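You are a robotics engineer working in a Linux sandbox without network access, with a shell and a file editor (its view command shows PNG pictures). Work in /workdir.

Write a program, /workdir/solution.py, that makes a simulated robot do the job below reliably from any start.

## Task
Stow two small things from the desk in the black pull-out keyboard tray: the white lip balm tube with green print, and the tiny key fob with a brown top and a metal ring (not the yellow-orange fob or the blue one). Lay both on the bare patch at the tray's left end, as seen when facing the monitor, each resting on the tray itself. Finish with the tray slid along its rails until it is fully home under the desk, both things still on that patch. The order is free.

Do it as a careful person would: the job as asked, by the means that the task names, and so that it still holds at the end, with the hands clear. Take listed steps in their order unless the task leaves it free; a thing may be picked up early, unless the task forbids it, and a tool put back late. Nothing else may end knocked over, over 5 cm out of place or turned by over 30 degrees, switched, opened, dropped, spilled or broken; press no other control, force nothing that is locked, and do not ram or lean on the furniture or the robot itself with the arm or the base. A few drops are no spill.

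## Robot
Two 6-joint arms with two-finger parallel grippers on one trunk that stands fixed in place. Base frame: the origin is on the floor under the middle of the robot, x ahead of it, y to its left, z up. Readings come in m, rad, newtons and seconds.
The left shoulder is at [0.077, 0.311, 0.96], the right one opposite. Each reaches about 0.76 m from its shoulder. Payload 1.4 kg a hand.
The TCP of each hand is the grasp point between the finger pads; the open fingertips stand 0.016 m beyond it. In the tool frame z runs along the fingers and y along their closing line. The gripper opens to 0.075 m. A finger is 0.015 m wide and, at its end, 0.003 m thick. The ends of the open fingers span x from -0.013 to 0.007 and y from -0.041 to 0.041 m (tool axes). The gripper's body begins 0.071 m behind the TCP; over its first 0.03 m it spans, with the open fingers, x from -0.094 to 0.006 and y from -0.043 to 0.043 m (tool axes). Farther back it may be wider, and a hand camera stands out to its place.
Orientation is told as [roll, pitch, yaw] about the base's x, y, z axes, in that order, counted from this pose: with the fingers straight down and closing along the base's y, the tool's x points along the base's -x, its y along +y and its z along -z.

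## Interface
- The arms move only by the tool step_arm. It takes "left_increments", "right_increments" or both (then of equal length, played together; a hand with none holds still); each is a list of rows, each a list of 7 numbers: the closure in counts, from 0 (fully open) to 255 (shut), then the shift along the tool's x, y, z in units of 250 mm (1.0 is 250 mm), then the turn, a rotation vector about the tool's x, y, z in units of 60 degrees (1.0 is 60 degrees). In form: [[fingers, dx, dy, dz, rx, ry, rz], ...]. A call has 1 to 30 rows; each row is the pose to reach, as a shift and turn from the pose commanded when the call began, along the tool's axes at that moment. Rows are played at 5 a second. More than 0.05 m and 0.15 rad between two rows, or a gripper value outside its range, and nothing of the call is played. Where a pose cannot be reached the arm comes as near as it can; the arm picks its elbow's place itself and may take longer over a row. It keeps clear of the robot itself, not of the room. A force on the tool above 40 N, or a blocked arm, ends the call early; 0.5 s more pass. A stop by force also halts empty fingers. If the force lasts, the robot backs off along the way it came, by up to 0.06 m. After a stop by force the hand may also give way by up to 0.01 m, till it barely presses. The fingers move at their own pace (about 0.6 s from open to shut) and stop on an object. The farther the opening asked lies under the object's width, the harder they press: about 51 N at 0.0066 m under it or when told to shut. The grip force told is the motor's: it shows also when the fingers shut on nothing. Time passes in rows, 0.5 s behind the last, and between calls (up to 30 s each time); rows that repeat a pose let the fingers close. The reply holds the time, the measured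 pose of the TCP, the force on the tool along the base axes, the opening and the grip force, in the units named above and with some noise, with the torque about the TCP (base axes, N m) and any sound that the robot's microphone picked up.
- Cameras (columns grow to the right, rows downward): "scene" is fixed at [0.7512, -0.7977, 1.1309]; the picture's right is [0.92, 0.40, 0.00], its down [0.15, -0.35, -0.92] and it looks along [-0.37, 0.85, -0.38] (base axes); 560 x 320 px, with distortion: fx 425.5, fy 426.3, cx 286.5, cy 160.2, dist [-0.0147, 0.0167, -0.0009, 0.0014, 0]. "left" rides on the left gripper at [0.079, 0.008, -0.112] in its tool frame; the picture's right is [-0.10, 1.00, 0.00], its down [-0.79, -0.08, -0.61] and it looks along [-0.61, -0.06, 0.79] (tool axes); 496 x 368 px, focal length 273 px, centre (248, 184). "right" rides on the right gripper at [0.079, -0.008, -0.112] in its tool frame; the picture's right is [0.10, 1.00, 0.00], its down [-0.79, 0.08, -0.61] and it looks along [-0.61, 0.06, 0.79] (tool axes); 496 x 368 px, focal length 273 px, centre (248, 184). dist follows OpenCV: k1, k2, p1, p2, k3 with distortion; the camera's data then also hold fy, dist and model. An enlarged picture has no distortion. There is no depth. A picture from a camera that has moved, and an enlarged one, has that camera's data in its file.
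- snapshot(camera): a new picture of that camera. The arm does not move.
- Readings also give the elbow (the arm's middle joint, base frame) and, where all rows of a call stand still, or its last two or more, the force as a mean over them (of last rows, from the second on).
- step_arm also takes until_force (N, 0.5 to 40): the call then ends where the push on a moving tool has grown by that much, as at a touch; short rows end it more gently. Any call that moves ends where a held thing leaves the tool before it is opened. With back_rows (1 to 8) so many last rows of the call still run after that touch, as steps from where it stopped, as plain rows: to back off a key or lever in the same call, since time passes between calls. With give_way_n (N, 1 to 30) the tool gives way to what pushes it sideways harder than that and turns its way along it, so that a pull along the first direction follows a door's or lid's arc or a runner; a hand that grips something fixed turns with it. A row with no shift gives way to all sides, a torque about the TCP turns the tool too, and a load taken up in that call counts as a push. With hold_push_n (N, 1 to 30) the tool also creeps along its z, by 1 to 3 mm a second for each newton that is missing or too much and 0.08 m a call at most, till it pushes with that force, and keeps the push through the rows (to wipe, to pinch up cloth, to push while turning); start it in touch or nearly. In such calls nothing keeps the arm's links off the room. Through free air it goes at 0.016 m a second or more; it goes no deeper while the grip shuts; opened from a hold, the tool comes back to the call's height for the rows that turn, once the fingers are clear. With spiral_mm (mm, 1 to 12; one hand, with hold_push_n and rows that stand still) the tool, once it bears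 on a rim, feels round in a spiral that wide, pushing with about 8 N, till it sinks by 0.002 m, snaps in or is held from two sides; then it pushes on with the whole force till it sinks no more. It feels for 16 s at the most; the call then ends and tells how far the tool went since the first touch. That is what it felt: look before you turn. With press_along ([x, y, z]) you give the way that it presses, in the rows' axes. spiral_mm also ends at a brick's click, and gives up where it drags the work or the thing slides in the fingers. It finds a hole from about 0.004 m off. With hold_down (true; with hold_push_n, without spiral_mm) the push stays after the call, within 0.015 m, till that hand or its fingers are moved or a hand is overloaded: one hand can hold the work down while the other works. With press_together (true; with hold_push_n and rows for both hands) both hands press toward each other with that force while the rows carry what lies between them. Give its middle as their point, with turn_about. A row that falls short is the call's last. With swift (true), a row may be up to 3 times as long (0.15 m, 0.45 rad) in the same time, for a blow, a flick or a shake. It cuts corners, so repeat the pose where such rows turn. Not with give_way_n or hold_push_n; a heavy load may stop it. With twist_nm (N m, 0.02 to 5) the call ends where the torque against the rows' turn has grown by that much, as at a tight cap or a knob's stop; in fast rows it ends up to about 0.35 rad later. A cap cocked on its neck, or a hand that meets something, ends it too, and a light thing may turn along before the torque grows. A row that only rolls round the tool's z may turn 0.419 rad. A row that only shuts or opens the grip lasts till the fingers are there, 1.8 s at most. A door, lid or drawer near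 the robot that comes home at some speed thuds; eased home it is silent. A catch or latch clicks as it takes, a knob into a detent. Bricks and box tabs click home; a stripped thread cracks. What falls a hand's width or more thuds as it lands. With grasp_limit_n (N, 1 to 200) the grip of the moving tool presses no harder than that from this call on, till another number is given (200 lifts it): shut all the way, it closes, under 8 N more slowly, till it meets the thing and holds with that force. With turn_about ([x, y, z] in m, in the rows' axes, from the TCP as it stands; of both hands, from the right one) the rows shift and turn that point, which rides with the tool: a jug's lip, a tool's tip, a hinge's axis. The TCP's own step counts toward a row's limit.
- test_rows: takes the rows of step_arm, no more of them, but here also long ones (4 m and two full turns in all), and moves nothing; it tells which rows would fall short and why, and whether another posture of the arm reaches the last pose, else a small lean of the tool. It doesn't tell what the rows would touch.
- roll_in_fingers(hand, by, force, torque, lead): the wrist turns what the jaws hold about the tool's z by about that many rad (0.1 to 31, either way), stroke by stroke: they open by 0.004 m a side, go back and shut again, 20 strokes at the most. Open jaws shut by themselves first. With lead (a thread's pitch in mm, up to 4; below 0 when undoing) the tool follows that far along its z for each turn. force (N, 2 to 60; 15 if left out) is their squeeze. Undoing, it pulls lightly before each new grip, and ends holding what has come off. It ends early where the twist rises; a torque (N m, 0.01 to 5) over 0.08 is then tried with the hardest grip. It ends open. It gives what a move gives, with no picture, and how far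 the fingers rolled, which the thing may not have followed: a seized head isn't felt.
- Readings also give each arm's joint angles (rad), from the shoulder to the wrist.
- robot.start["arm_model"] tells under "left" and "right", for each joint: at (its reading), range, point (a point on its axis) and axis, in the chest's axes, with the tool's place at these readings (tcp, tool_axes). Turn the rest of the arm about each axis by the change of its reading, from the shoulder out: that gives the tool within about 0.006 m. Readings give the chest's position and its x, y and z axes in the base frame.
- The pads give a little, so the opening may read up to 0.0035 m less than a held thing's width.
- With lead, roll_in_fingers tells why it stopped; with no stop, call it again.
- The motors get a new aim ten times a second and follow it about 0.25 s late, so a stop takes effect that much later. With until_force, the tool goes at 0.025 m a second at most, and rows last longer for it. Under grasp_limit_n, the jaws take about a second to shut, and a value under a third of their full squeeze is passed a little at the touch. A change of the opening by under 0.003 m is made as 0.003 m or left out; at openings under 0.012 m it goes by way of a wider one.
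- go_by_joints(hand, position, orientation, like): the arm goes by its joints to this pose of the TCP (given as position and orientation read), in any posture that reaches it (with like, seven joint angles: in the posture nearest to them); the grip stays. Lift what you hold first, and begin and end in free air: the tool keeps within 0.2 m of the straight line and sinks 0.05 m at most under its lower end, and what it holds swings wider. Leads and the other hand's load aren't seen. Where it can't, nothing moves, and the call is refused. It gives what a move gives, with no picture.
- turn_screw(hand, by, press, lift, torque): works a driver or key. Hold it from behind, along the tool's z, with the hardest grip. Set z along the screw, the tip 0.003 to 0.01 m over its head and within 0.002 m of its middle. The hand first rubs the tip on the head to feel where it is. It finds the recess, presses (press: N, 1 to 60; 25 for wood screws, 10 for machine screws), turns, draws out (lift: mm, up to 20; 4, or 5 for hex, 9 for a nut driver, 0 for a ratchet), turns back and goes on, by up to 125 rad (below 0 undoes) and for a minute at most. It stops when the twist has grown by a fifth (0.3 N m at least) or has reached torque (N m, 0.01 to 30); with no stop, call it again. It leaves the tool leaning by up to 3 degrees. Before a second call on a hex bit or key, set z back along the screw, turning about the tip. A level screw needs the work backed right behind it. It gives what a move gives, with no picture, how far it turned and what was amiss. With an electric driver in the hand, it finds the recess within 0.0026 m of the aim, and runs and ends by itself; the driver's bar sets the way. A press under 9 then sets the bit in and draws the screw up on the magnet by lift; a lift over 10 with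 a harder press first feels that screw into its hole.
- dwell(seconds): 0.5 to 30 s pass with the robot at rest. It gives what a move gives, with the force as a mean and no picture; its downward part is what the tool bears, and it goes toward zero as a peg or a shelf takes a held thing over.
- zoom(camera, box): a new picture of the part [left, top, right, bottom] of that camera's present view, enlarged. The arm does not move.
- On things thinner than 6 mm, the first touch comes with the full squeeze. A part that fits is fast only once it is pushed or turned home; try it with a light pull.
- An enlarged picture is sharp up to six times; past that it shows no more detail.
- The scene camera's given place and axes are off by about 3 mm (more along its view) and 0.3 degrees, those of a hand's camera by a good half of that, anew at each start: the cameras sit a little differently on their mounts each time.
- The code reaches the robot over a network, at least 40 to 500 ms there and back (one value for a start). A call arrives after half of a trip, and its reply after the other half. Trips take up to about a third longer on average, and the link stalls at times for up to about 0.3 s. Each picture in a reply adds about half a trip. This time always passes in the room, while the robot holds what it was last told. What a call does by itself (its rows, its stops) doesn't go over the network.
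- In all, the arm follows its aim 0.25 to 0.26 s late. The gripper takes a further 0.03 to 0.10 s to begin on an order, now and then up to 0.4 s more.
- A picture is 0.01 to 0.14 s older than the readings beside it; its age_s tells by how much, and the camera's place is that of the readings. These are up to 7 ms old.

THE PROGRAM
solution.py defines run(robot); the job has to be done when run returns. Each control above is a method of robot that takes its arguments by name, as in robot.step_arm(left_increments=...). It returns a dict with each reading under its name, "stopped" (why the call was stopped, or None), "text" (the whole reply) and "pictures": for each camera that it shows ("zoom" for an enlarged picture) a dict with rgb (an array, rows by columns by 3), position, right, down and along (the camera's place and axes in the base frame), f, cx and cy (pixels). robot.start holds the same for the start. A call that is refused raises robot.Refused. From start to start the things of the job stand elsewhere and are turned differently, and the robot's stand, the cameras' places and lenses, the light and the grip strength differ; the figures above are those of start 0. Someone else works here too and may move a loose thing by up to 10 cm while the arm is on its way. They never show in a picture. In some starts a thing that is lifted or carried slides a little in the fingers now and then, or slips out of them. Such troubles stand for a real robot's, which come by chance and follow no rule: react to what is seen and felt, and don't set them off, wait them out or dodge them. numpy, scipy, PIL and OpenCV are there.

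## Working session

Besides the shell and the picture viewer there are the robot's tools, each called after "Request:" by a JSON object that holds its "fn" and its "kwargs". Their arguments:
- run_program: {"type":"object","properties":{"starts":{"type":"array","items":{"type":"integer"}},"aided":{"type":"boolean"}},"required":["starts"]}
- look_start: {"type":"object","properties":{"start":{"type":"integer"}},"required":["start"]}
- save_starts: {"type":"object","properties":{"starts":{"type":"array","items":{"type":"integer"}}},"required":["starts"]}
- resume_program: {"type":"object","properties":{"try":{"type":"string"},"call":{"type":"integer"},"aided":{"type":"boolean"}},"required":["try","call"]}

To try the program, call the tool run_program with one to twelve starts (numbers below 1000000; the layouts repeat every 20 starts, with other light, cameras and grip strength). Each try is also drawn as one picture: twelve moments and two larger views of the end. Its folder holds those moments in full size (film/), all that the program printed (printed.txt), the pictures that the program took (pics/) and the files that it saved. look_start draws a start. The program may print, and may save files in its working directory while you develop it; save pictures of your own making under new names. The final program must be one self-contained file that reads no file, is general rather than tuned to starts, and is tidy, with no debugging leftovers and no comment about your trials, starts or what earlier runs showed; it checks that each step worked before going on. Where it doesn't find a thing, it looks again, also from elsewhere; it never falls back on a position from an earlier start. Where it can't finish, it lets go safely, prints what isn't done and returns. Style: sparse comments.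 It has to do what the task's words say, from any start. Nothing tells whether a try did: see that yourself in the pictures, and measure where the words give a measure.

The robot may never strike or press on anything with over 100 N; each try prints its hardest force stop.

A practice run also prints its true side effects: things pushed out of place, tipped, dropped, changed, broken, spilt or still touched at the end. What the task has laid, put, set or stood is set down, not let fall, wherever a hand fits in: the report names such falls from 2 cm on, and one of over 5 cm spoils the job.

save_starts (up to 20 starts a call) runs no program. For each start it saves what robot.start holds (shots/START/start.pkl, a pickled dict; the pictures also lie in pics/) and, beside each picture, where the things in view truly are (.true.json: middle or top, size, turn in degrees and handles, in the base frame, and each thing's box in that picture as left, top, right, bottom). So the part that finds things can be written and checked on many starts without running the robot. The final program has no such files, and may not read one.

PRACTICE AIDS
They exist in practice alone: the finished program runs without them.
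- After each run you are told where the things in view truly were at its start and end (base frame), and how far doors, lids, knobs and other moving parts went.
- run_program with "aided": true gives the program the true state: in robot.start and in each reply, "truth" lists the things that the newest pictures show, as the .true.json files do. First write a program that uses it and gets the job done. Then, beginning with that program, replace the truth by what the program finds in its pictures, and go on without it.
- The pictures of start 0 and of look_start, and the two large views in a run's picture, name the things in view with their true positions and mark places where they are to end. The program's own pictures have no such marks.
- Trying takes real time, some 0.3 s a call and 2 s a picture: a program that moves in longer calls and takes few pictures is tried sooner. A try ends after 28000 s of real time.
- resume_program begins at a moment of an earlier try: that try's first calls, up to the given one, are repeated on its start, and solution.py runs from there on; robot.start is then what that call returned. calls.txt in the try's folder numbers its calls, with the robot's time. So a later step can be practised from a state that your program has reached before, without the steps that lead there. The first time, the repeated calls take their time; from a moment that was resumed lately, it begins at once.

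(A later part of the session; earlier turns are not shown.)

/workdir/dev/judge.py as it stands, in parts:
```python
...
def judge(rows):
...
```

Request:
{"fn": "run_program", "kwargs": {"starts": [5000,5001,5002,5003,5004,5005,5006,5007,5008,5009]}}

```text
start 5000: the program ran to its end; ended at 237 s after 167 calls; force stops 0; side effects: none; picture: runs/045_start5000/film.png
truly, at the start (base frame, m): lip balm middle [0.467, 0.099, 0.715], turned -45.0 degrees; keyboard tray top [0.487, -0.119, 0.568], turned -45.0 degrees; brown key fob middle [0.345, 0.227, 0.712], turned 57.0 degrees; keyboard tray middle [0.714, -0.284, 0.558], slid to 0.24 (shut 0.0, open 0.24); lip balm cap middle [0.448, 0.079, 0.715], turned -45.0 degrees; brown key fob's button middle [0.342, 0.243, 0.72], slid to -0.0 (shut 0.0, open 0.004); left clamp knob middle [0.513, 0.021, 0.637], turned to 0.0 degrees (shut 0.0, open 90.0); white remote control middle [0.659, 0.161, 0.715], turned 72.0 degrees; microphone boom middle [0.542, 0.457, 1.003], turned to -0.0 degrees (shut 0.0, open 35.0); left ctrl key middle [0.497, -0.217, 0.593], slid to -0.0 (shut 0.0, open 0.004); left shift key middle [0.517, -0.211, 0.594], slid to -0.0 (shut 0.0, open 0.004); caps lock key middle [0.527, -0.194, 0.595], slid to -0.0 (shut 0.0, open 0.004); system key middle [0.514, -0.234, 0.593], slid to -0.0 (shut 0.0, open 0.004); Tab key middle [0.539, -0.179, 0.597], slid to -0.0 (shut 0.0, open 0.004); tick key middle [0.549, -0.162, 0.598], slid to -0.0 (shut 0.0, open 0.004); A key middle [0.546, -0.212, 0.595], slid to -0.0 (shut 0.0, open 0.004)
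truly, at the end (base frame, m): lip balm middle [0.617, 0.052, 0.576], turned -53.0 degrees; keyboard tray top [0.656, 0.051, 0.568], turned -45.0 degrees; brown key fob middle [0.637, 0.001, 0.573], turned 33.0 degrees; keyboard tray middle [0.883, -0.114, 0.558], slid to 0.0 (shut 0.0, open 0.24); left clamp knob middle [0.513, 0.021, 0.637], turned to 0.0 degrees (shut 0.0, open 90.0); left ctrl key middle [0.666, -0.048, 0.593], slid to -0.0 (shut 0.0, open 0.004); system key middle [0.683, -0.064, 0.593], slid to -0.0 (shut 0.0, open 0.004); left Alt key middle [0.7, -0.081, 0.593], slid to -0.0 (shut 0.0, open 0.004); lip balm cap middle [0.596, 0.036, 0.576], turned -52.0 degrees; left shift key middle [0.687, -0.041, 0.594], slid to -0.0 (shut 0.0, open 0.004); brown key fob's button middle [0.641, 0.016, 0.581], slid to -0.0 (shut 0.0, open 0.004); space key middle [0.75, -0.132, 0.593], slid to -0.0 (shut 0.0, open 0.004); caps lock key middle [0.697, -0.024, 0.595], slid to -0.0 (shut 0.0, open 0.004); A key middle [0.715, -0.043, 0.595], slid to -0.0 (shut 0.0, open 0.004); Tab key middle [0.709, -0.009, 0.597], slid to -0.0 (shut 0.0, open 0.004); Q key middle [0.725, -0.026, 0.597], slid to -0.0 (shut 0.0, open 0.004)
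truly, parts that move: keyboard tray slides from 0 (shut) to 240 (open) mm: 240 at the start, -0 to 240 on the way, 0 at the end; brown key fob's button slides from 0 (shut) to 4 (open) mm: -0 at the start, -0 to -0 on the way, -0 at the end; left clamp knob turns from 0 (shut) to 90 (open) degrees: 0 at the start, 0 to 0 on the way, 0 at the end; microphone boom turns from 0 (shut) to 35 (open) degrees: -0 at the start, -0 to -0 on the way, -0 at the end; left ctrl key slides from 0 (shut) to 4 (open) mm: -0 at the start, -0 to -0 on the way, -0 at the end; left shift key slides from 0 (shut) to 4 (open) mm: -0 at the start, -0 to -0 on the way, -0 at the end; caps lock key slides from 0 (shut) to 4 (open) mm: -0 at the start, -0 to -0 on the way, -0 at the end; system key slides from 0 (shut) to 4 (open) mm: -0 at the start, -0 to -0 on the way, -0 at the end
Done: the key fob and the lip balm lie on the patch, and the tray is home.

start 5001: the program ran to its end; ended at 341 s after 194 calls; force stops 1, the hardest at 40 N; side effects: none; picture: runs/045_start5001/film.png
truly, at the start (base frame, m): lip balm middle [0.467, 0.17, 0.715], turned -45.0 degrees; keyboard tray top [0.487, -0.048, 0.568], turned -45.0 degrees; brown key fob middle [0.418, 0.339, 0.712], turned -71.0 degrees; keyboard tray middle [0.714, -0.213, 0.558], slid to 0.24 (shut 0.0, open 0.24); brown key fob's button middle [0.432, 0.331, 0.72], slid to -0.0 (shut 0.0, open 0.004); lip balm cap middle [0.448, 0.15, 0.715], turned -45.0 degrees; white remote's on button middle [0.609, 0.248, 0.723], slid to -0.0 (shut 0.0, open 0.001); microphone boom swivel middle [0.514, 0.512, 0.977], turned to -0.0 degrees (shut 0.0, open 60.0); white remote's cooler button middle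 [0.623, 0.234, 0.723], slid to -0.0 (shut 0.0, open 0.001); white remote's warmer button middle [0.628, 0.251, 0.723], slid to -0.0 (shut 0.0, open 0.001); white remote's mode button middle [0.643, 0.237, 0.723], slid to -0.0 (shut 0.0, open 0.001); microphone boom middle [0.541, 0.528, 1.003], turned to -0.0 degrees (shut 0.0, open 35.0); left clamp knob middle [0.513, 0.091, 0.637], turned to 0.0 degrees (shut 0.0, open 90.0); white remote control middle [0.659, 0.232, 0.715], turned 72.0 degrees; microphone stand middle [0.536, 0.527, 0.834], turned -45.0 degrees; left speaker grille middle [0.732, 0.394, 0.849], turned -44.0 degrees
truly, at the end (base frame, m): lip balm middle [0.613, 0.116, 0.576], turned -46.0 degrees; keyboard tray top [0.656, 0.122, 0.568], turned -45.0 degrees; brown key fob middle [0.679, 0.138, 0.573], turned -169.0 degrees; keyboard tray middle [0.883, -0.043, 0.558], slid to -0.0 (shut 0.0, open 0.24); left clamp knob middle [0.513, 0.091, 0.637], turned to 0.0 degrees (shut 0.0, open 90.0); lip balm cap middle [0.594, 0.098, 0.576], turned -46.0 degrees; left ctrl key middle [0.666, 0.023, 0.593], slid to -0.0 (shut 0.0, open 0.004); system key middle [0.683, 0.007, 0.593], slid to -0.0 (shut 0.0, open 0.004); left Alt key middle [0.7, -0.01, 0.593], slid to -0.0 (shut 0.0, open 0.004); left shift key middle [0.687, 0.03, 0.594], slid to -0.0 (shut 0.0, open 0.004); Z key middle [0.708, 0.008, 0.594], slid to -0.0 (shut 0.0, open 0.004); X key middle [0.722, -0.005, 0.594], slid to -0.0 (shut 0.0, open 0.004); caps lock key middle [0.697, 0.047, 0.595], slid to -0.0 (shut 0.0, open 0.004); A key middle [0.715, 0.028, 0.595], slid to -0.0 (shut 0.0, open 0.004); C key middle [0.735, -0.019, 0.594], slid to -0.0 (shut 0.0, open 0.004);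 space key middle [0.75, -0.061, 0.593], slid to -0.0 (shut 0.0, open 0.004)
truly, parts that move: keyboard tray slides from 0 (shut) to 240 (open) mm: 240 at the start, -0 to 240 on the way, -0 at the end; brown key fob's button slides from 0 (shut) to 4 (open) mm: -0 at the start, -0 to -0 on the way, -0 at the end; white remote's on button slides from 0 (shut) to 1 (open) mm: -0 at the start, -0 to -0 on the way, -0 at the end; microphone boom swivel turns from 0 (shut) to 60 (open) degrees: -0 at the start, -0 to -0 on the way, -0 at the end; white remote's cooler button slides from 0 (shut) to 1 (open) mm: -0 at the start, -0 to -0 on the way, -0 at the end; white remote's warmer button slides from 0 (shut) to 1 (open) mm: -0 at the start, -0 to -0 on the way, -0 at the end; white remote's mode button slides from 0 (shut) to 1 (open) mm: -0 at the start, -0 to -0 on the way, -0 at the end; microphone boom turns from 0 (shut) to 35 (open) degrees: -0 at the start, -0 to -0 on the way, -0 at the end
Done: the key fob and the lip balm lie on the patch, and the tray is home.

start 5002: the program ran to its end; ended at 232 s after 158 calls; force stops 0; side effects: none; picture: runs/045_start5002/film.png
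truly, at the start (base frame, m): lip balm middle [0.361, 0.134, 0.715], turned -45.0 degrees; keyboard tray top [0.381, -0.083, 0.568], turned -45.0 degrees; brown key fob middle [0.425, 0.23, 0.712], turned 76.0 degrees; keyboard tray middle [0.608, -0.249, 0.558], slid to 0.24 (shut 0.0, open 0.24); lip balm cap middle [0.342, 0.115, 0.715], turned -45.0 degrees; brown key fob's button middle [0.417, 0.244, 0.72], slid to -0.0 (shut 0.0, open 0.004); white remote's on button middle [0.503, 0.213, 0.723], slid to -0.0 (shut 0.0, open 0.001); white remote's cooler button middle [0.517, 0.199, 0.723], slid to -0.0 (shut 0.0, open 0.001); white remote's warmer button middle [0.523, 0.215, 0.723], slid to -0.0 (shut 0.0, open 0.001); caps lock key middle [0.421, -0.158, 0.595], slid to -0.0 (shut 0.0, open 0.004); left shift key middle [0.411, -0.175, 0.594], slid to -0.0 (shut 0.0, open 0.004); Tab key middle [0.433, -0.143, 0.597], slid to -0.0 (shut 0.0, open 0.004); left ctrl key middle [0.391, -0.182, 0.593], slid to -0.0 (shut 0.0, open 0.004); tick key middle [0.443, -0.127, 0.598], slid to -0.0 (shut 0.0, open 0.004); white remote's mode button middle [0.537, 0.202, 0.723], slid to -0.0 (shut 0.0, open 0.001); system key middle [0.407, -0.199, 0.593], slid to -0.0 (shut 0.0, open 0.004)
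truly, at the end (base frame, m): lip balm middle [0.506, 0.088, 0.576], turned -44.0 degrees; brown key fob middle [0.529, 0.038, 0.573], turned 45.0 degrees; keyboard tray middle [0.777, -0.079, 0.558], slid to 0.0 (shut 0.0, open 0.24); space key middle [0.644, -0.097, 0.593], slid to -0.0 (shut 0.0, open 0.004); right Alt key middle [0.694, -0.147, 0.593], slid to -0.0 (shut 0.0, open 0.004); left Alt key middle [0.594, -0.046, 0.593], slid to -0.0 (shut 0.0, open 0.004); Fn key middle [0.711, -0.164, 0.593], slid to -0.0 (shut 0.0, open 0.004); system key middle [0.577, -0.029, 0.593], slid to -0.0 (shut 0.0, open 0.004); menu key middle [0.727, -0.181, 0.593], slid to -0.0 (shut 0.0, open 0.004); left ctrl key middle [0.56, -0.012, 0.593], slid to -0.0 (shut 0.0, open 0.004); Z key middle [0.602, -0.028, 0.594], slid to -0.0 (shut 0.0, open 0.004); right ctrl key middle [0.744, -0.198, 0.593], slid to -0.0 (shut 0.0, open 0.004); left shift key middle [0.581, -0.006, 0.594], slid to -0.0 (shut 0.0, open 0.004); left key middle [0.762, -0.216, 0.593], slid to -0.0 (shut 0.0, open 0.004); keyboard middle [0.709, -0.092, 0.58], turned -45.0 degrees; down key middle [0.776, -0.23, 0.593], slid to -0.0 (shut 0.0, open 0.004)
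truly, parts that move: keyboard tray slides from 0 (shut) to 240 (open) mm: 240 at the start, -0 to 240 on the way, 0 at the end; brown key fob's button slides from 0 (shut) to 4 (open) mm: -0 at the start, -0 to -0 on the way, -0 at the end; white remote's on button slides from 0 (shut) to 1 (open) mm: -0 at the start, -0 to -0 on the way, -0 at the end; white remote's cooler button slides from 0 (shut) to 1 (open) mm: -0 at the start, -0 to -0 on the way, -0 at the end; white remote's warmer button slides from 0 (shut) to 1 (open) mm: -0 at the start, -0 to -0 on the way, -0 at the end; caps lock key slides from 0 (shut) to 4 (open) mm: -0 at the start, -0 to -0 on the way, -0 at the end; left shift key slides from 0 (shut) to 4 (open) mm: -0 at the start, -0 to -0 on the way, -0 at the end; Tab key slides from 0 (shut) to 4 (open) mm: -0 at the start, -0 to -0 on the way, -0 at the end
Done: the key fob and the lip balm lie on the patch, and the tray is home.

start 5003: the program ran to its end; ended at 303 s after 208 calls; force stops 1, the hardest at 40 N; side effects: none; picture: runs/045_start5003/film.png
truly, at the start (base frame, m): lip balm middle [0.467, 0.17, 0.715], turned -45.0 degrees; keyboard tray top [0.487, -0.048, 0.568], turned -45.0 degrees; brown key fob middle [0.42, 0.337, 0.712], turned -5.0 degrees; keyboard tray middle [0.714, -0.213, 0.558], slid to 0.24 (shut 0.0, open 0.24); lip balm cap middle [0.448, 0.15, 0.715], turned -45.0 degrees; brown key fob's button middle [0.433, 0.346, 0.72], slid to -0.0 (shut 0.0, open 0.004); microphone boom swivel middle [0.514, 0.512, 0.977], turned to -0.0 degrees (shut 0.0, open 60.0); left clamp knob middle [0.513, 0.091, 0.637], turned to 0.0 degrees (shut 0.0, open 90.0); microphone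 boom middle [0.541, 0.528, 1.003], turned to -0.0 degrees (shut 0.0, open 35.0); white remote control middle [0.659, 0.232, 0.715], turned 72.0 degrees; microphone stand middle [0.536, 0.527, 0.834], turned -45.0 degrees
truly, at the end (base frame, m): lip balm middle [0.615, 0.125, 0.576], turned -45.0 degrees; keyboard tray top [0.656, 0.122, 0.568], turned -45.0 degrees; brown key fob middle [0.69, 0.122, 0.573], turned -143.0 degrees; keyboard tray middle [0.883, -0.043, 0.558], slid to 0.0 (shut 0.0, open 0.24); left clamp knob middle [0.513, 0.091, 0.637], turned to 0.0 degrees (shut 0.0, open 90.0); lip balm cap middle [0.596, 0.106, 0.576], turned -45.0 degrees; left ctrl key middle [0.666, 0.023, 0.593], slid to -0.0 (shut 0.0, open 0.004); system key middle [0.683, 0.007, 0.593], slid to -0.0 (shut 0.0, open 0.004); left Alt key middle [0.7, -0.01, 0.593], slid to -0.0 (shut 0.0, open 0.004); left shift key middle [0.687, 0.03, 0.594], slid to -0.0 (shut 0.0, open 0.004); Z key middle [0.708, 0.008, 0.594], slid to -0.0 (shut 0.0, open 0.004); caps lock key middle [0.697, 0.047, 0.595], slid to -0.0 (shut 0.0, open 0.004); X key middle [0.722, -0.005, 0.594], slid to -0.0 (shut 0.0, open 0.004); A key middle [0.715, 0.028, 0.595], slid to -0.0 (shut 0.0, open 0.004); C key middle [0.735, -0.019, 0.594], slid to -0.0 (shut 0.0, open 0.004); S key middle [0.729, 0.015, 0.595], slid to -0.0 (shut 0.0, open 0.004)
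truly, parts that move: keyboard tray slides from 0 (shut) to 240 (open) mm: 240 at the start, -0 to 240 on the way, 0 at the end; brown key fob's button slides from 0 (shut) to 4 (open) mm: -0 at the start, -0 to -0 on the way, -0 at the end; microphone boom swivel turns from 0 (shut) to 60 (open) degrees: -0 at the start, -0 to -0 on the way, -0 at the end; left clamp knob turns from 0 (shut) to 90 (open) degrees: 0 at the start, 0 to 0 on the way, 0 at the end; microphone boom turns from 0 (shut) to 35 (open) degrees: -0 at the start, -0 to -0 on the way, -0 at the end; left ctrl key slides from 0 (shut) to 4 (open) mm: -0 at the start, -0 to -0 on the way, -0 at the end; left shift key slides from 0 (shut) to 4 (open) mm: -0 at the start, -0 to -0 on the way, -0 at the end; caps lock key slides from 0 (shut) to 4 (open) mm: -0 at the start, -0 to -0 on the way, -0 at the end
Done: the key fob and the lip balm lie on the patch, and the tray is home.

start 5004: the program ran to its end; ended at 267 s after 171 calls; force stops 0; side effects: none; picture: runs/045_start5004/film.png
truly, at the start (base frame, m): lip balm middle [0.396, 0.099, 0.715], turned -45.0 degrees; keyboard tray top [0.416, -0.119, 0.568], turned -45.0 degrees; brown key fob middle [0.411, 0.245, 0.712], turned -58.0 degrees; keyboard tray middle [0.643, -0.284, 0.558], slid to 0.24 (shut 0.0, open 0.24); lip balm cap middle [0.378, 0.079, 0.715], turned -45.0 degrees; brown key fob's button middle [0.426, 0.24, 0.72], slid to -0.0 (shut 0.0, open 0.004); white remote's on button middle [0.538, 0.177, 0.723], slid to -0.0 (shut 0.0, open 0.001); white remote's cooler button middle [0.552, 0.163, 0.723], slid to -0.0 (shut 0.0, open 0.001); white remote's warmer button middle [0.558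, 0.18, 0.723], slid to -0.0 (shut 0.0, open 0.001); white remote's mode button middle [0.572, 0.166, 0.723], slid to -0.0 (shut 0.0, open 0.001); white remote control middle [0.588, 0.161, 0.715], turned 72.0 degrees; left clamp knob middle [0.442, 0.021, 0.637], turned to 0.0 degrees (shut 0.0, open 90.0); microphone boom swivel middle [0.444, 0.441, 0.977], turned to -0.0 degrees (shut 0.0, open 60.0); Tab key middle [0.468, -0.179, 0.597], slid to -0.0 (shut 0.0, open 0.004); caps lock key middle [0.456, -0.194, 0.595], slid to -0.0 (shut 0.0, open 0.004); tick key middle [0.478, -0.162, 0.598], slid to -0.0 (shut 0.0, open 0.004)
truly, at the end (base frame, m): lip balm middle [0.548, 0.055, 0.576], turned -49.0 degrees; keyboard tray top [0.586, 0.051, 0.568], turned -45.0 degrees; brown key fob middle [0.567, 0.025, 0.573], turned -147.0 degrees; keyboard tray middle [0.813, -0.114, 0.558], slid to -0.0 (shut 0.0, open 0.24); space key middle [0.679, -0.132, 0.593], slid to -0.0 (shut 0.0, open 0.004); left Alt key middle [0.629, -0.081, 0.593], slid to -0.0 (shut 0.0, open 0.004); system key middle [0.612, -0.064, 0.593], slid to -0.0 (shut 0.0, open 0.004); right Alt key middle [0.729, -0.183, 0.593], slid to -0.0 (shut 0.0, open 0.004); left ctrl key middle [0.596, -0.048, 0.593], slid to -0.0 (shut 0.0, open 0.004); V key middle [0.678, -0.103, 0.594], slid to -0.0 (shut 0.0, open 0.004); C key middle [0.664, -0.09, 0.594], slid to -0.0 (shut 0.0, open 0.004); B key middle [0.691, -0.117, 0.594], slid to -0.0 (shut 0.0, open 0.004); X key middle [0.651, -0.076, 0.594], slid to -0.0 (shut 0.0, open 0.004); N key middle [0.704, -0.13, 0.594], slid to -0.0 (shut 0.0, open 0.004); Z key middle [0.638, -0.063, 0.594], slid to -0.0 (shut 0.0, open 0.004); M key middle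 [0.718, -0.144, 0.594], slid to -0.0 (shut 0.0, open 0.004)
truly, parts that move: keyboard tray slides from 0 (shut) to 240 (open) mm: 240 at the start, -0 to 240 on the way, -0 at the end; brown key fob's button slides from 0 (shut) to 4 (open) mm: -0 at the start, -0 to -0 on the way, -0 at the end; white remote's on button slides from 0 (shut) to 1 (open) mm: -0 at the start, -0 to -0 on the way, -0 at the end; white remote's cooler button slides from 0 (shut) to 1 (open) mm: -0 at the start, -0 to -0 on the way, -0 at the end; white remote's warmer button slides from 0 (shut) to 1 (open) mm: -0 at the start, -0 to -0 on the way, -0 at the end; white remote's mode button slides from 0 (shut) to 1 (open) mm: -0 at the start, -0 to -0 on the way, -0 at the end; left clamp knob turns from 0 (shut) to 90 (open) degrees: 0 at the start, 0 to 0 on the way, 0 at the end; microphone boom swivel turns from 0 (shut) to 60 (open) degrees: -0 at the start, -0 to -0 on the way, -0 at the end
Done: the key fob and the lip balm lie on the patch, and the tray is home.

start 5005: the program ran to its end; ended at 364 s after 249 calls; force stops 1, the hardest at 40 N; side effects: none; picture: runs/045_start5005/film.png
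truly, at the start (base frame, m): lip balm middle [0.467, 0.099, 0.715], turned -45.0 degrees; keyboard tray top [0.487, -0.119, 0.568], turned -45.0 degrees; brown key fob middle [0.429, 0.144, 0.712], turned -171.0 degrees; keyboard tray middle [0.714, -0.284, 0.558], slid to 0.24 (shut 0.0, open 0.24); brown key fob's button middle [0.419, 0.132, 0.72], slid to -0.0 (shut 0.0, open 0.004); lip balm cap middle [0.448, 0.079, 0.715], turned -45.0 degrees; microphone boom swivel middle [0.514, 0.441, 0.977], turned to -0.0 degrees (shut 0.0, open 60.0); white remote's on button middle [0.609, 0.177, 0.723], slid to -0.0 (shut 0.0, open 0.001); microphone boom wing knob middle [0.494, 0.462, 0.979], turned to 0.0 degrees (shut 0.0, open 90.0); white remote's cooler button middle [0.623, 0.163, 0.723], slid to -0.0 (shut 0.0, open 0.001); white remote's warmer button middle [0.629, 0.18, 0.723], slid to -0.0 (shut 0.0, open 0.001); white remote's mode button middle [0.643, 0.166, 0.723], slid to -0.0 (shut 0.0, open 0.001); microphone boom middle [0.542, 0.457, 1.003], turned to -0.0 degrees (shut 0.0, open 35.0); left clamp knob middle [0.513, 0.021, 0.637], turned to 0.0 degrees (shut 0.0, open 90.0); white remote control middle [0.659, 0.161, 0.715], turned 72.0 degrees; microphone stand middle [0.536, 0.456, 0.834], turned -45.0 degrees
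truly, at the end (base frame, m): lip balm middle [0.624, 0.05, 0.576], turned 131.0 degrees; brown key fob middle [0.635, -0.005, 0.573], turned -156.0 degrees; keyboard tray middle [0.883, -0.114, 0.558], slid to -0.0 (shut 0.0, open 0.24); brown key fob's button middle [0.628, -0.019, 0.581], slid to -0.0 (shut 0.0, open 0.004); left clamp knob middle [0.513, 0.021, 0.637], turned to 0.0 degrees (shut 0.0, open 90.0); left ctrl key middle [0.666, -0.048, 0.593], slid to -0.0 (shut 0.0, open 0.004); system key middle [0.683, -0.064, 0.593], slid to -0.0 (shut 0.0, open 0.004); left Alt key middle [0.7, -0.081, 0.593], slid to -0.0 (shut 0.0, open 0.004); left shift key middle [0.687, -0.041, 0.594], slid to -0.0 (shut 0.0, open 0.004); lip balm cap middle [0.604, 0.032, 0.576], turned 131.0 degrees; Z key middle [0.708, -0.063, 0.594], slid to -0.0 (shut 0.0, open 0.004); X key middle [0.722, -0.076, 0.594], slid to -0.0 (shut 0.0, open 0.004); space key middle [0.75, -0.132, 0.593], slid to -0.0 (shut 0.0, open 0.004); C key middle [0.735, -0.09, 0.594], slid to -0.0 (shut 0.0, open 0.004); caps lock key middle [0.697, -0.024, 0.595], slid to -0.0 (shut 0.0, open 0.004); A key middle [0.715, -0.043, 0.595], slid to -0.0 (shut 0.0, open 0.004)
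truly, parts that move: keyboard tray slides from 0 (shut) to 240 (open) mm: 240 at the start, -0 to 240 on the way, -0 at the end; brown key fob's button slides from 0 (shut) to 4 (open) mm: -0 at the start, -0 to -0 on the way, -0 at the end; microphone boom swivel turns from 0 (shut) to 60 (open) degrees: -0 at the start, -0 to -0 on the way, -0 at the end; white remote's on button slides from 0 (shut) to 1 (open) mm: -0 at the start, -0 to -0 on the way, -0 at the end; microphone boom wing knob turns from 0 (shut) to 90 (open) degrees: 0 at the start, 0 to 0 on the way, 0 at the end; white remote's cooler button slides from 0 (shut) to 1 (open) mm: -0 at the start, -0 to -0 on the way, -0 at the end; white remote's warmer button slides from 0 (shut) to 1 (open) mm: -0 at the start, -0 to -0 on the way, -0 at the end; white remote's mode button slides from 0 (shut) to 1 (open) mm: -0 at the start, -0 to -0 on the way, -0 at the end
Done: the key fob and the lip balm lie on the patch, and the tray is home.

start 5006: the program ran to its end; ended at 229 s after 158 calls; force stops 0; side effects: none; picture: runs/045_start5006/film.png
truly, at the start (base frame, m): lip balm middle [0.432, 0.134, 0.715], turned -45.0 degrees; keyboard tray top [0.451, -0.083, 0.568], turned -45.0 degrees; brown key fob middle [0.392, 0.162, 0.712], turned 147.0 degrees; keyboard tray middle [0.678, -0.249, 0.558], slid to 0.24 (shut 0.0, open 0.24); brown key fob's button middle [0.377, 0.16, 0.72], slid to -0.0 (shut 0.0, open 0.004); lip balm cap middle [0.413, 0.115, 0.715], turned -45.0 degrees; white remote's on button middle [0.573, 0.213, 0.723], slid to -0.0 (shut 0.0, open 0.001); white remote's cooler button middle [0.588, 0.199, 0.723], slid to -0.0 (shut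 0.0, open 0.001); white remote's warmer button middle [0.593, 0.215, 0.723], slid to -0.0 (shut 0.0, open 0.001); white remote's mode button middle [0.608, 0.202, 0.723], slid to -0.0 (shut 0.0, open 0.001); left clamp knob middle [0.477, 0.056, 0.637], turned to 0.0 degrees (shut 0.0, open 90.0); white remote control middle [0.624, 0.196, 0.715], turned 72.0 degrees; microphone boom middle [0.506, 0.492, 1.003], turned to -0.0 degrees (shut 0.0, open 35.0); microphone stand middle [0.501, 0.491, 0.834], turned -45.0 degrees; left speaker grille middle [0.697, 0.359, 0.849], turned -44.0 degrees; left ctrl key middle [0.461, -0.182, 0.593], slid to -0.0 (shut 0.0, open 0.004)
truly, at the end (base frame, m): lip balm middle [0.583, 0.085, 0.576], turned -44.0 degrees; keyboard tray top [0.621, 0.086, 0.568], turned -45.0 degrees; brown key fob middle [0.596, 0.043, 0.573], turned 39.0 degrees; keyboard tray middle [0.848, -0.079, 0.558], slid to -0.0 (shut 0.0, open 0.24); system key middle [0.648, -0.029, 0.593], slid to -0.0 (shut 0.0, open 0.004); left ctrl key middle [0.631, -0.012, 0.593], slid to -0.0 (shut 0.0, open 0.004); left Alt key middle [0.665, -0.046, 0.593], slid to -0.0 (shut 0.0, open 0.004); left shift key middle [0.651, -0.006, 0.594], slid to -0.0 (shut 0.0, open 0.004); left clamp knob middle [0.477, 0.056, 0.637], turned to 0.0 degrees (shut 0.0, open 90.0); Z key middle [0.673, -0.028, 0.594], slid to -0.0 (shut 0.0, open 0.004); space key middle [0.715, -0.097, 0.593], slid to -0.0 (shut 0.0, open 0.004); X key middle [0.686, -0.041, 0.594], slid to -0.0 (shut 0.0, open 0.004); C key middle [0.7, -0.055, 0.594], slid to -0.0 (shut 0.0, open 0.004); lip balm cap middle [0.565, 0.065, 0.576], turned -44.0 degrees; V key middle [0.713, -0.068, 0.594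], slid to -0.0 (shut 0.0, open 0.004); caps lock key middle [0.661, 0.011, 0.595], slid to -0.0 (shut 0.0, open 0.004)
truly, parts that move: keyboard tray slides from 0 (shut) to 240 (open) mm: 240 at the start, -0 to 240 on the way, -0 at the end; brown key fob's button slides from 0 (shut) to 4 (open) mm: -0 at the start, -0 to -0 on the way, -0 at the end; white remote's on button slides from 0 (shut) to 1 (open) mm: -0 at the start, -0 to -0 on the way, -0 at the end; white remote's cooler button slides from 0 (shut) to 1 (open) mm: -0 at the start, -0 to -0 on the way, -0 at the end; white remote's warmer button slides from 0 (shut) to 1 (open) mm: -0 at the start, -0 to -0 on the way, -0 at the end; white remote's mode button slides from 0 (shut) to 1 (open) mm: -0 at the start, -0 to -0 on the way, -0 at the end; left clamp knob turns from 0 (shut) to 90 (open) degrees: 0 at the start, 0 to 0 on the way, 0 at the end; microphone boom turns from 0 (shut) to 35 (open) degrees: -0 at the start, -0 to -0 on the way, -0 at the end
Done: the key fob and the lip balm lie on the patch, and the tray is home.

start 5007: the program ran to its end; ended at 249 s after 167 calls; force stops 1, the hardest at 40 N; side effects: none; picture: runs/045_start5007/film.png
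truly, at the start (base frame, m): lip balm middle [0.467, 0.169, 0.715], turned -45.0 degrees; keyboard tray top [0.487, -0.048, 0.568], turned -45.0 degrees; brown key fob middle [0.5, 0.315, 0.712], turned -57.0 degrees; keyboard tray middle [0.714, -0.213, 0.558], slid to 0.24 (shut 0.0, open 0.24); lip balm cap middle [0.448, 0.15, 0.715], turned -45.0 degrees; brown key fob's button middle [0.515, 0.311, 0.72], slid to -0.0 (shut 0.0, open 0.004); left clamp knob middle [0.513, 0.091, 0.637], turned to 0.0 degrees (shut 0.0, open 90.0); white remote's cooler button middle [0.623, 0.234, 0.723], slid to -0.0 (shut 0.0, open 0.001); microphone boom swivel middle [0.514, 0.512, 0.977], turned to -0.0 degrees (shut 0.0, open 60.0); white remote control middle [0.659, 0.232, 0.715], turned 72.0 degrees; microphone boom middle [0.542, 0.527, 1.003], turned to -0.0 degrees (shut 0.0, open 35.0); left ctrl key middle [0.497, -0.146, 0.593], slid to -0.0 (shut 0.0, open 0.004); left shift key middle [0.517, -0.14, 0.594], slid to -0.0 (shut 0.0, open 0.004); system key middle [0.514, -0.163, 0.593], slid to -0.0 (shut 0.0, open 0.004); caps lock key middle [0.527, -0.123, 0.595], slid to -0.0 (shut 0.0, open 0.004); microphone stand middle [0.536, 0.527, 0.834], turned -45.0 degrees
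truly, at the end (base frame, m): lip balm middle [0.611, 0.122, 0.576], turned -46.0 degrees; brown key fob middle [0.641, 0.098, 0.573], turned -135.0 degrees; keyboard tray middle [0.883, -0.044, 0.558], slid to -0.0 (shut 0.0, open 0.24); left clamp knob middle [0.513, 0.091, 0.637], turned to 0.0 degrees (shut 0.0, open 90.0); left ctrl key middle [0.666, 0.023, 0.593], slid to -0.0 (shut 0.0, open 0.004); lip balm cap middle [0.592, 0.103, 0.576], turned -46.0 degrees; system key middle [0.683, 0.006, 0.593], slid to -0.0 (shut 0.0, open 0.004); left Alt key middle [0.7, -0.011, 0.593], slid to -0.0 (shut 0.0, open 0.004); brown key fob's button middle [0.639, 0.082, 0.581], slid to -0.0 (shut 0.0, open 0.004); left shift key middle [0.687, 0.03, 0.594], slid to -0.0 (shut 0.0, open 0.004); Z key middle [0.708, 0.008, 0.594], slid to -0.0 (shut 0.0, open 0.004); X key middle [0.722, -0.006, 0.594], slid to -0.0 (shut 0.0, open 0.004); C key middle [0.735, -0.019, 0.594], slid to -0.0 (shut 0.0, open 0.004); space key middle [0.75, -0.061, 0.593], slid to -0.0 (shut 0.0, open 0.004); tick key middle [0.719, 0.078, 0.598], slid to -0.0 (shut 0.0, open 0.004); 1 key middle [0.732, 0.065, 0.598], slid to -0.0 (shut 0.0, open 0.004)
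truly, parts that move: keyboard tray slides from 0 (shut) to 240 (open) mm: 240 at the start, -0 to 240 on the way, -0 at the end; brown key fob's button slides from 0 (shut) to 4 (open) mm: -0 at the start, -0 to -0 on the way, -0 at the end; left clamp knob turns from 0 (shut) to 90 (open) degrees: 0 at the start, 0 to 0 on the way, 0 at the end; white remote's cooler button slides from 0 (shut) to 1 (open) mm: -0 at the start, -0 to -0 on the way, -0 at the end; microphone boom swivel turns from 0 (shut) to 60 (open) degrees: -0 at the start, -0 to -0 on the way, -0 at the end; microphone boom turns from 0 (shut) to 35 (open) degrees: -0 at the start, -0 to -0 on the way, -0 at the end; left ctrl key slides from 0 (shut) to 4 (open) mm: -0 at the start, -0 to -0 on the way, -0 at the end; left shift key slides from 0 (shut) to 4 (open) mm: -0 at the start, -0 to -0 on the way, -0 at the end
Done: the key fob and the lip balm lie on the patch, and the tray is home.

start 5008: the program ran to its end; ended at 265 s after 162 calls; force stops 1, the hardest at 40 N; side effects: none; picture: runs/045_start5008/film.png
truly, at the start (base frame, m): lip balm middle [0.396, 0.099, 0.715], turned -45.0 degrees; keyboard tray top [0.416, -0.119, 0.568], turned -45.0 degrees; brown key fob middle [0.331, 0.13, 0.712], turned 155.0 degrees; keyboard tray middle [0.643, -0.284, 0.558], slid to 0.24 (shut 0.0, open 0.24); brown key fob's button middle [0.316, 0.126, 0.72], slid to -0.0 (shut 0.0, open 0.004); lip balm cap middle [0.378, 0.079, 0.715], turned -45.0 degrees; white remote's on button middle [0.538, 0.177, 0.723], slid to -0.0 (shut 0.0, open 0.001); left ctrl key middle [0.426, -0.217, 0.593], slid to -0.0 (shut 0.0, open 0.004); white remote's cooler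 button middle [0.552, 0.163, 0.723], slid to -0.0 (shut 0.0, open 0.001); left shift key middle [0.446, -0.211, 0.594], slid to -0.0 (shut 0.0, open 0.004); system key middle [0.443, -0.234, 0.593], slid to -0.0 (shut 0.0, open 0.004); caps lock key middle [0.456, -0.194, 0.595], slid to -0.0 (shut 0.0, open 0.004); white remote's warmer button middle [0.558, 0.18, 0.723], slid to -0.0 (shut 0.0, open 0.001); Tab key middle [0.468, -0.179, 0.597], slid to -0.0 (shut 0.0, open 0.004); Z key middle [0.468, -0.233, 0.594], slid to -0.0 (shut 0.0, open 0.004); left Alt key middle [0.46, -0.251, 0.593], slid to -0.0 (shut 0.0, open 0.004)
truly, at the end (base frame, m): lip balm middle [0.547, 0.047, 0.576], turned -53.0 degrees; keyboard tray top [0.586, 0.051, 0.568], turned -45.0 degrees; brown key fob middle [0.553, -0.01, 0.573], turned 16.0 degrees; keyboard tray middle [0.813, -0.114, 0.558], slid to -0.0 (shut 0.0, open 0.24); space key middle [0.679, -0.132, 0.593], slid to -0.0 (shut 0.0, open 0.004); left Alt key middle [0.629, -0.081, 0.593], slid to -0.0 (shut 0.0, open 0.004); system key middle [0.612, -0.064, 0.593], slid to -0.0 (shut 0.0, open 0.004); right Alt key middle [0.729, -0.183, 0.593], slid to -0.0 (shut 0.0, open 0.004); V key middle [0.678, -0.103, 0.594], slid to -0.0 (shut 0.0, open 0.004); B key middle [0.691, -0.117, 0.594], slid to -0.0 (shut 0.0, open 0.004); C key middle [0.664, -0.09, 0.594], slid to -0.0 (shut 0.0, open 0.004); left ctrl key middle [0.596, -0.048, 0.593], slid to -0.0 (shut 0.0, open 0.004); N key middle [0.704, -0.13, 0.594], slid to -0.0 (shut 0.0, open 0.004); X key middle [0.651, -0.076, 0.594], slid to -0.0 (shut 0.0, open 0.004); M key middle [0.718, -0.144, 0.594], slid to -0.0 (shut 0.0, open 0.004); Z key middle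 [0.638, -0.063, 0.594], slid to -0.0 (shut 0.0, open 0.004)
truly, parts that move: keyboard tray slides from 0 (shut) to 240 (open) mm: 240 at the start, -0 to 240 on the way, -0 at the end; brown key fob's button slides from 0 (shut) to 4 (open) mm: -0 at the start, -0 to -0 on the way, -0 at the end; white remote's on button slides from 0 (shut) to 1 (open) mm: -0 at the start, -0 to -0 on the way, -0 at the end; left ctrl key slides from 0 (shut) to 4 (open) mm: -0 at the start, -0 to -0 on the way, -0 at the end; white remote's cooler button slides from 0 (shut) to 1 (open) mm: -0 at the start, -0 to -0 on the way, -0 at the end; left shift key slides from 0 (shut) to 4 (open) mm: -0 at the start, -0 to -0 on the way, -0 at the end; system key slides from 0 (shut) to 4 (open) mm: -0 at the start, -0 to -0 on the way, -0 at the end; caps lock key slides from 0 (shut) to 4 (open) mm: -0 at the start, -0 to -0 on the way, -0 at the end
Done: the key fob and the lip balm lie on the patch, and the tray is home.

start 5009: the program ran to its end; ended at 280 s after 171 calls; force stops 0; side effects: none; picture: runs/045_start5009/film.png
truly, at the start (base frame, m): lip balm middle [0.432, 0.205, 0.715], turned -45.0 degrees; keyboard tray top [0.451, -0.012, 0.568], turned -45.0 degrees; brown key fob middle [0.391, 0.272, 0.712], turned -61.0 degrees; keyboard tray middle [0.678, -0.178, 0.558], slid to 0.24 (shut 0.0, open 0.24); microphone boom middle [0.506, 0.563, 1.003], turned to -0.0 degrees (shut 0.0, open 35.0); lip balm cap middle [0.413, 0.186, 0.715], turned -45.0 degrees; microphone stand middle [0.501, 0.562, 0.834], turned -45.0 degrees; brown key fob's button middle [0.406, 0.267, 0.72], slid to -0.0 (shut 0.0, open 0.004); left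 clamp knob middle [0.477, 0.127, 0.637], turned to 0.0 degrees (shut 0.0, open 90.0); left ctrl key middle [0.462, -0.111, 0.593], slid to -0.0 (shut 0.0, open 0.004); left shift key middle [0.482, -0.104, 0.594], slid to -0.0 (shut 0.0, open 0.004); caps lock key middle [0.492, -0.088, 0.595], slid to -0.0 (shut 0.0, open 0.004); system key middle [0.478, -0.128, 0.593], slid to -0.0 (shut 0.0, open 0.004); Tab key middle [0.504, -0.072, 0.597], slid to -0.0 (shut 0.0, open 0.004); tick key middle [0.514, -0.056, 0.598], slid to -0.0 (shut 0.0, open 0.004); A key middle [0.51, -0.106, 0.595], slid to -0.0 (shut 0.0, open 0.004)
truly, at the end (base frame, m): lip balm middle [0.581, 0.156, 0.576], turned -45.0 degrees; keyboard tray top [0.621, 0.157, 0.568], turned -45.0 degrees; brown key fob middle [0.598, 0.119, 0.573], turned -143.0 degrees; keyboard tray middle [0.848, -0.008, 0.558], slid to -0.0 (shut 0.0, open 0.24); left clamp knob middle [0.477, 0.127, 0.637], turned to 0.0 degrees (shut 0.0, open 90.0); left ctrl key middle [0.631, 0.059, 0.593], slid to -0.0 (shut 0.0, open 0.004); system key middle [0.648, 0.042, 0.593], slid to -0.0 (shut 0.0, open 0.004); left Alt key middle [0.664, 0.025, 0.593], slid to -0.0 (shut 0.0, open 0.004); brown key fob's button middle [0.595, 0.104, 0.581], slid to -0.0 (shut 0.0, open 0.004); lip balm cap middle [0.562, 0.137, 0.576], turned -45.0 degrees; left shift key middle [0.651, 0.065, 0.594], slid to -0.0 (shut 0.0, open 0.004); Z key middle [0.673, 0.043, 0.594], slid to -0.0 (shut 0.0, open 0.004); X key middle [0.686, 0.03, 0.594], slid to -0.0 (shut 0.0, open 0.004); space key middle [0.715, -0.026, 0.593], slid to -0.0 (shut 0.0, open 0.004); C key middle [0.7, 0.016, 0.594], slid to -0.0 (shut 0.0, open 0.004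); caps lock key middle [0.661, 0.082, 0.595], slid to -0.0 (shut 0.0, open 0.004)
truly, parts that move: keyboard tray slides from 0 (shut) to 240 (open) mm: 240 at the start, -0 to 240 on the way, -0 at the end; microphone boom turns from 0 (shut) to 35 (open) degrees: -0 at the start, -0 to -0 on the way, -0 at the end; brown key fob's button slides from 0 (shut) to 4 (open) mm: -0 at the start, -0 to -0 on the way, -0 at the end; left clamp knob turns from 0 (shut) to 90 (open) degrees: 0 at the start, 0 to 0 on the way, 0 at the end; left ctrl key slides from 0 (shut) to 4 (open) mm: -0 at the start, -0 to -0 on the way, -0 at the end; left shift key slides from 0 (shut) to 4 (open) mm: -0 at the start, -0 to -0 on the way, -0 at the end; caps lock key slides from 0 (shut) to 4 (open) mm: -0 at the start, -0 to -0 on the way, -0 at the end; system key slides from 0 (shut) to 4 (open) mm: -0 at the start, -0 to -0 on the way, -0 at the end
Done: the key fob and the lip balm lie on the patch, and the tray is home.
```

```bash
cd /workdir/dev; cat judge.py; PYTHONPATH=.:.. python3 -c "
from judge import judge
judge([
(5000,(0.487,-0.119),(0.617,0.052),-53,(0.637,0.001),33),
(5001,(0.487,-0.048),(0.613,0.116),-46,(0.679,0.138),-169),
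(5002,(0.381,-0.083),(0.506,0.088),-44,(0.529,0.038),45),
(5003,(0.487,-0.048),(0.615,0.125),-45,(0.69,0.122),-143),
(5004,(0.416,-0.119),(0.548,0.055),-49,(0.567,0.025),-147),
(5005,(0.487,-0.119),(0.624,0.05),-49,(0.635,-0.005),-156),
(5006,(0.451,-0.083),(0.583,0.085),-44,(0.596,0.043),39),
(5007,(0.487,-0.048),(0.611,0.122),-46,(0.641,0.098),-135),
(5008,(0.416,-0.119),(0.547,0.047),-53,(0.553,-0.01),16),
(5009,(0.451,-0.012),(0.581,0.156),-45,(0.598,0.119),-143),
])"; cd ..; for d in runs/045_*; do echo "== $d"; cat $d/printed.txt; grep -i -E "thud|force|stopp" $d/calls.txt | grep -v until_force | head -5; done
```

```text
import numpy as np,sys
# start, start tray top, balm end, fob button end or None, fob middle, fob yaw
def judge(rows):
    for n,top,balm,byaw,fob,yaw in rows:
        c=np.array(top)+.1697
        def d(p): v=np.array(p)-c; return np.array([v[0]-v[1],v[0]+v[1]])/2**.5
        a=np.radians(byaw+45); R=np.array([[np.cos(a),-np.sin(a)],[np.sin(a),np.cos(a)]])
        b=d(balm)+np.array([(x,y) for x in(-.008,.008) for y in(-.04,.03)])@R.T
        a=np.radians(yaw-45); R=np.array([[np.cos(a),-np.sin(a)],[np.sin(a),np.cos(a)]])
        foot=np.array([(-7.5,-7.5),(-7.5,7.5),(7.5,7.5),(16,4),(21,-29),(25.5,-25),(18.7,-27)])/1000-[.010,-.011]
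        f=d(fob)+foot@R.T
        m=lambda p:(np.array([.052,.09])-np.abs(p)).min()*1000
        print(n,'balm',d(balm).round(3),f'margin {m(b):.0f} mm | fob',d(fob).round(3),f'margin {m(f):.0f} mm')
5000 balm [-0.029 -0.027] margin 10 mm | fob [ 0.021 -0.049] margin 19 mm
5001 balm [-0.027 -0.035] margin 15 mm | fob [0.004 0.027] margin 35 mm
5002 balm [-0.033 -0.031] margin 11 mm | fob [ 0.019 -0.05 ] margin 17 mm
5003 balm [-0.032 -0.027] margin 12 mm | fob [0.023 0.024] margin 12 mm
5004 balm [-0.03  -0.024] margin 12 mm | fob [ 0.005 -0.031] margin 31 mm
5005 balm [-0.023 -0.024] margin 19 mm | fob [ 0.024 -0.055] margin 12 mm
5006 balm [-0.025 -0.028] margin 18 mm | fob [ 0.013 -0.048] margin 23 mm
5007 balm [-0.033 -0.032] margin 11 mm | fob [ 0.006 -0.028] margin 29 mm
5008 balm [-0.025 -0.03 ] margin 14 mm | fob [ 0.02  -0.066] margin 3 mm
5009 balm [-0.027 -0.029] margin 17 mm | fob [ 0.011 -0.043] margin 24 mm
== runs/045_start5000
Done: the key fob and the lip balm lie on the patch, and the tray is home.
== runs/045_start5001
Done: the key fob and the lip balm lie on the patch, and the tray is home.
== runs/045_start5002
Done: the key fob and the lip balm lie on the patch, and the tray is home.
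== runs/045_start5003
Done: the key fob and the lip balm lie on the patch, and the tray is home.
== runs/045_start5004
Done: the key fob and the lip balm lie on the patch, and the tray is home.
== runs/045_start5005
Done: the key fob and the lip balm lie on the patch, and the tray is home.
== runs/045_start5006
Done: the key fob and the lip balm lie on the patch, and the tray is home.
== runs/045_start5007
Done: the key fob and the lip balm lie on the patch, and the tray is home.
== runs/045_start5008
Done: the key fob and the lip balm lie on the patch, and the tray is home.
== runs/045_start5009
Done: the key fob and the lip balm lie on the patch, and the tray is home.
```

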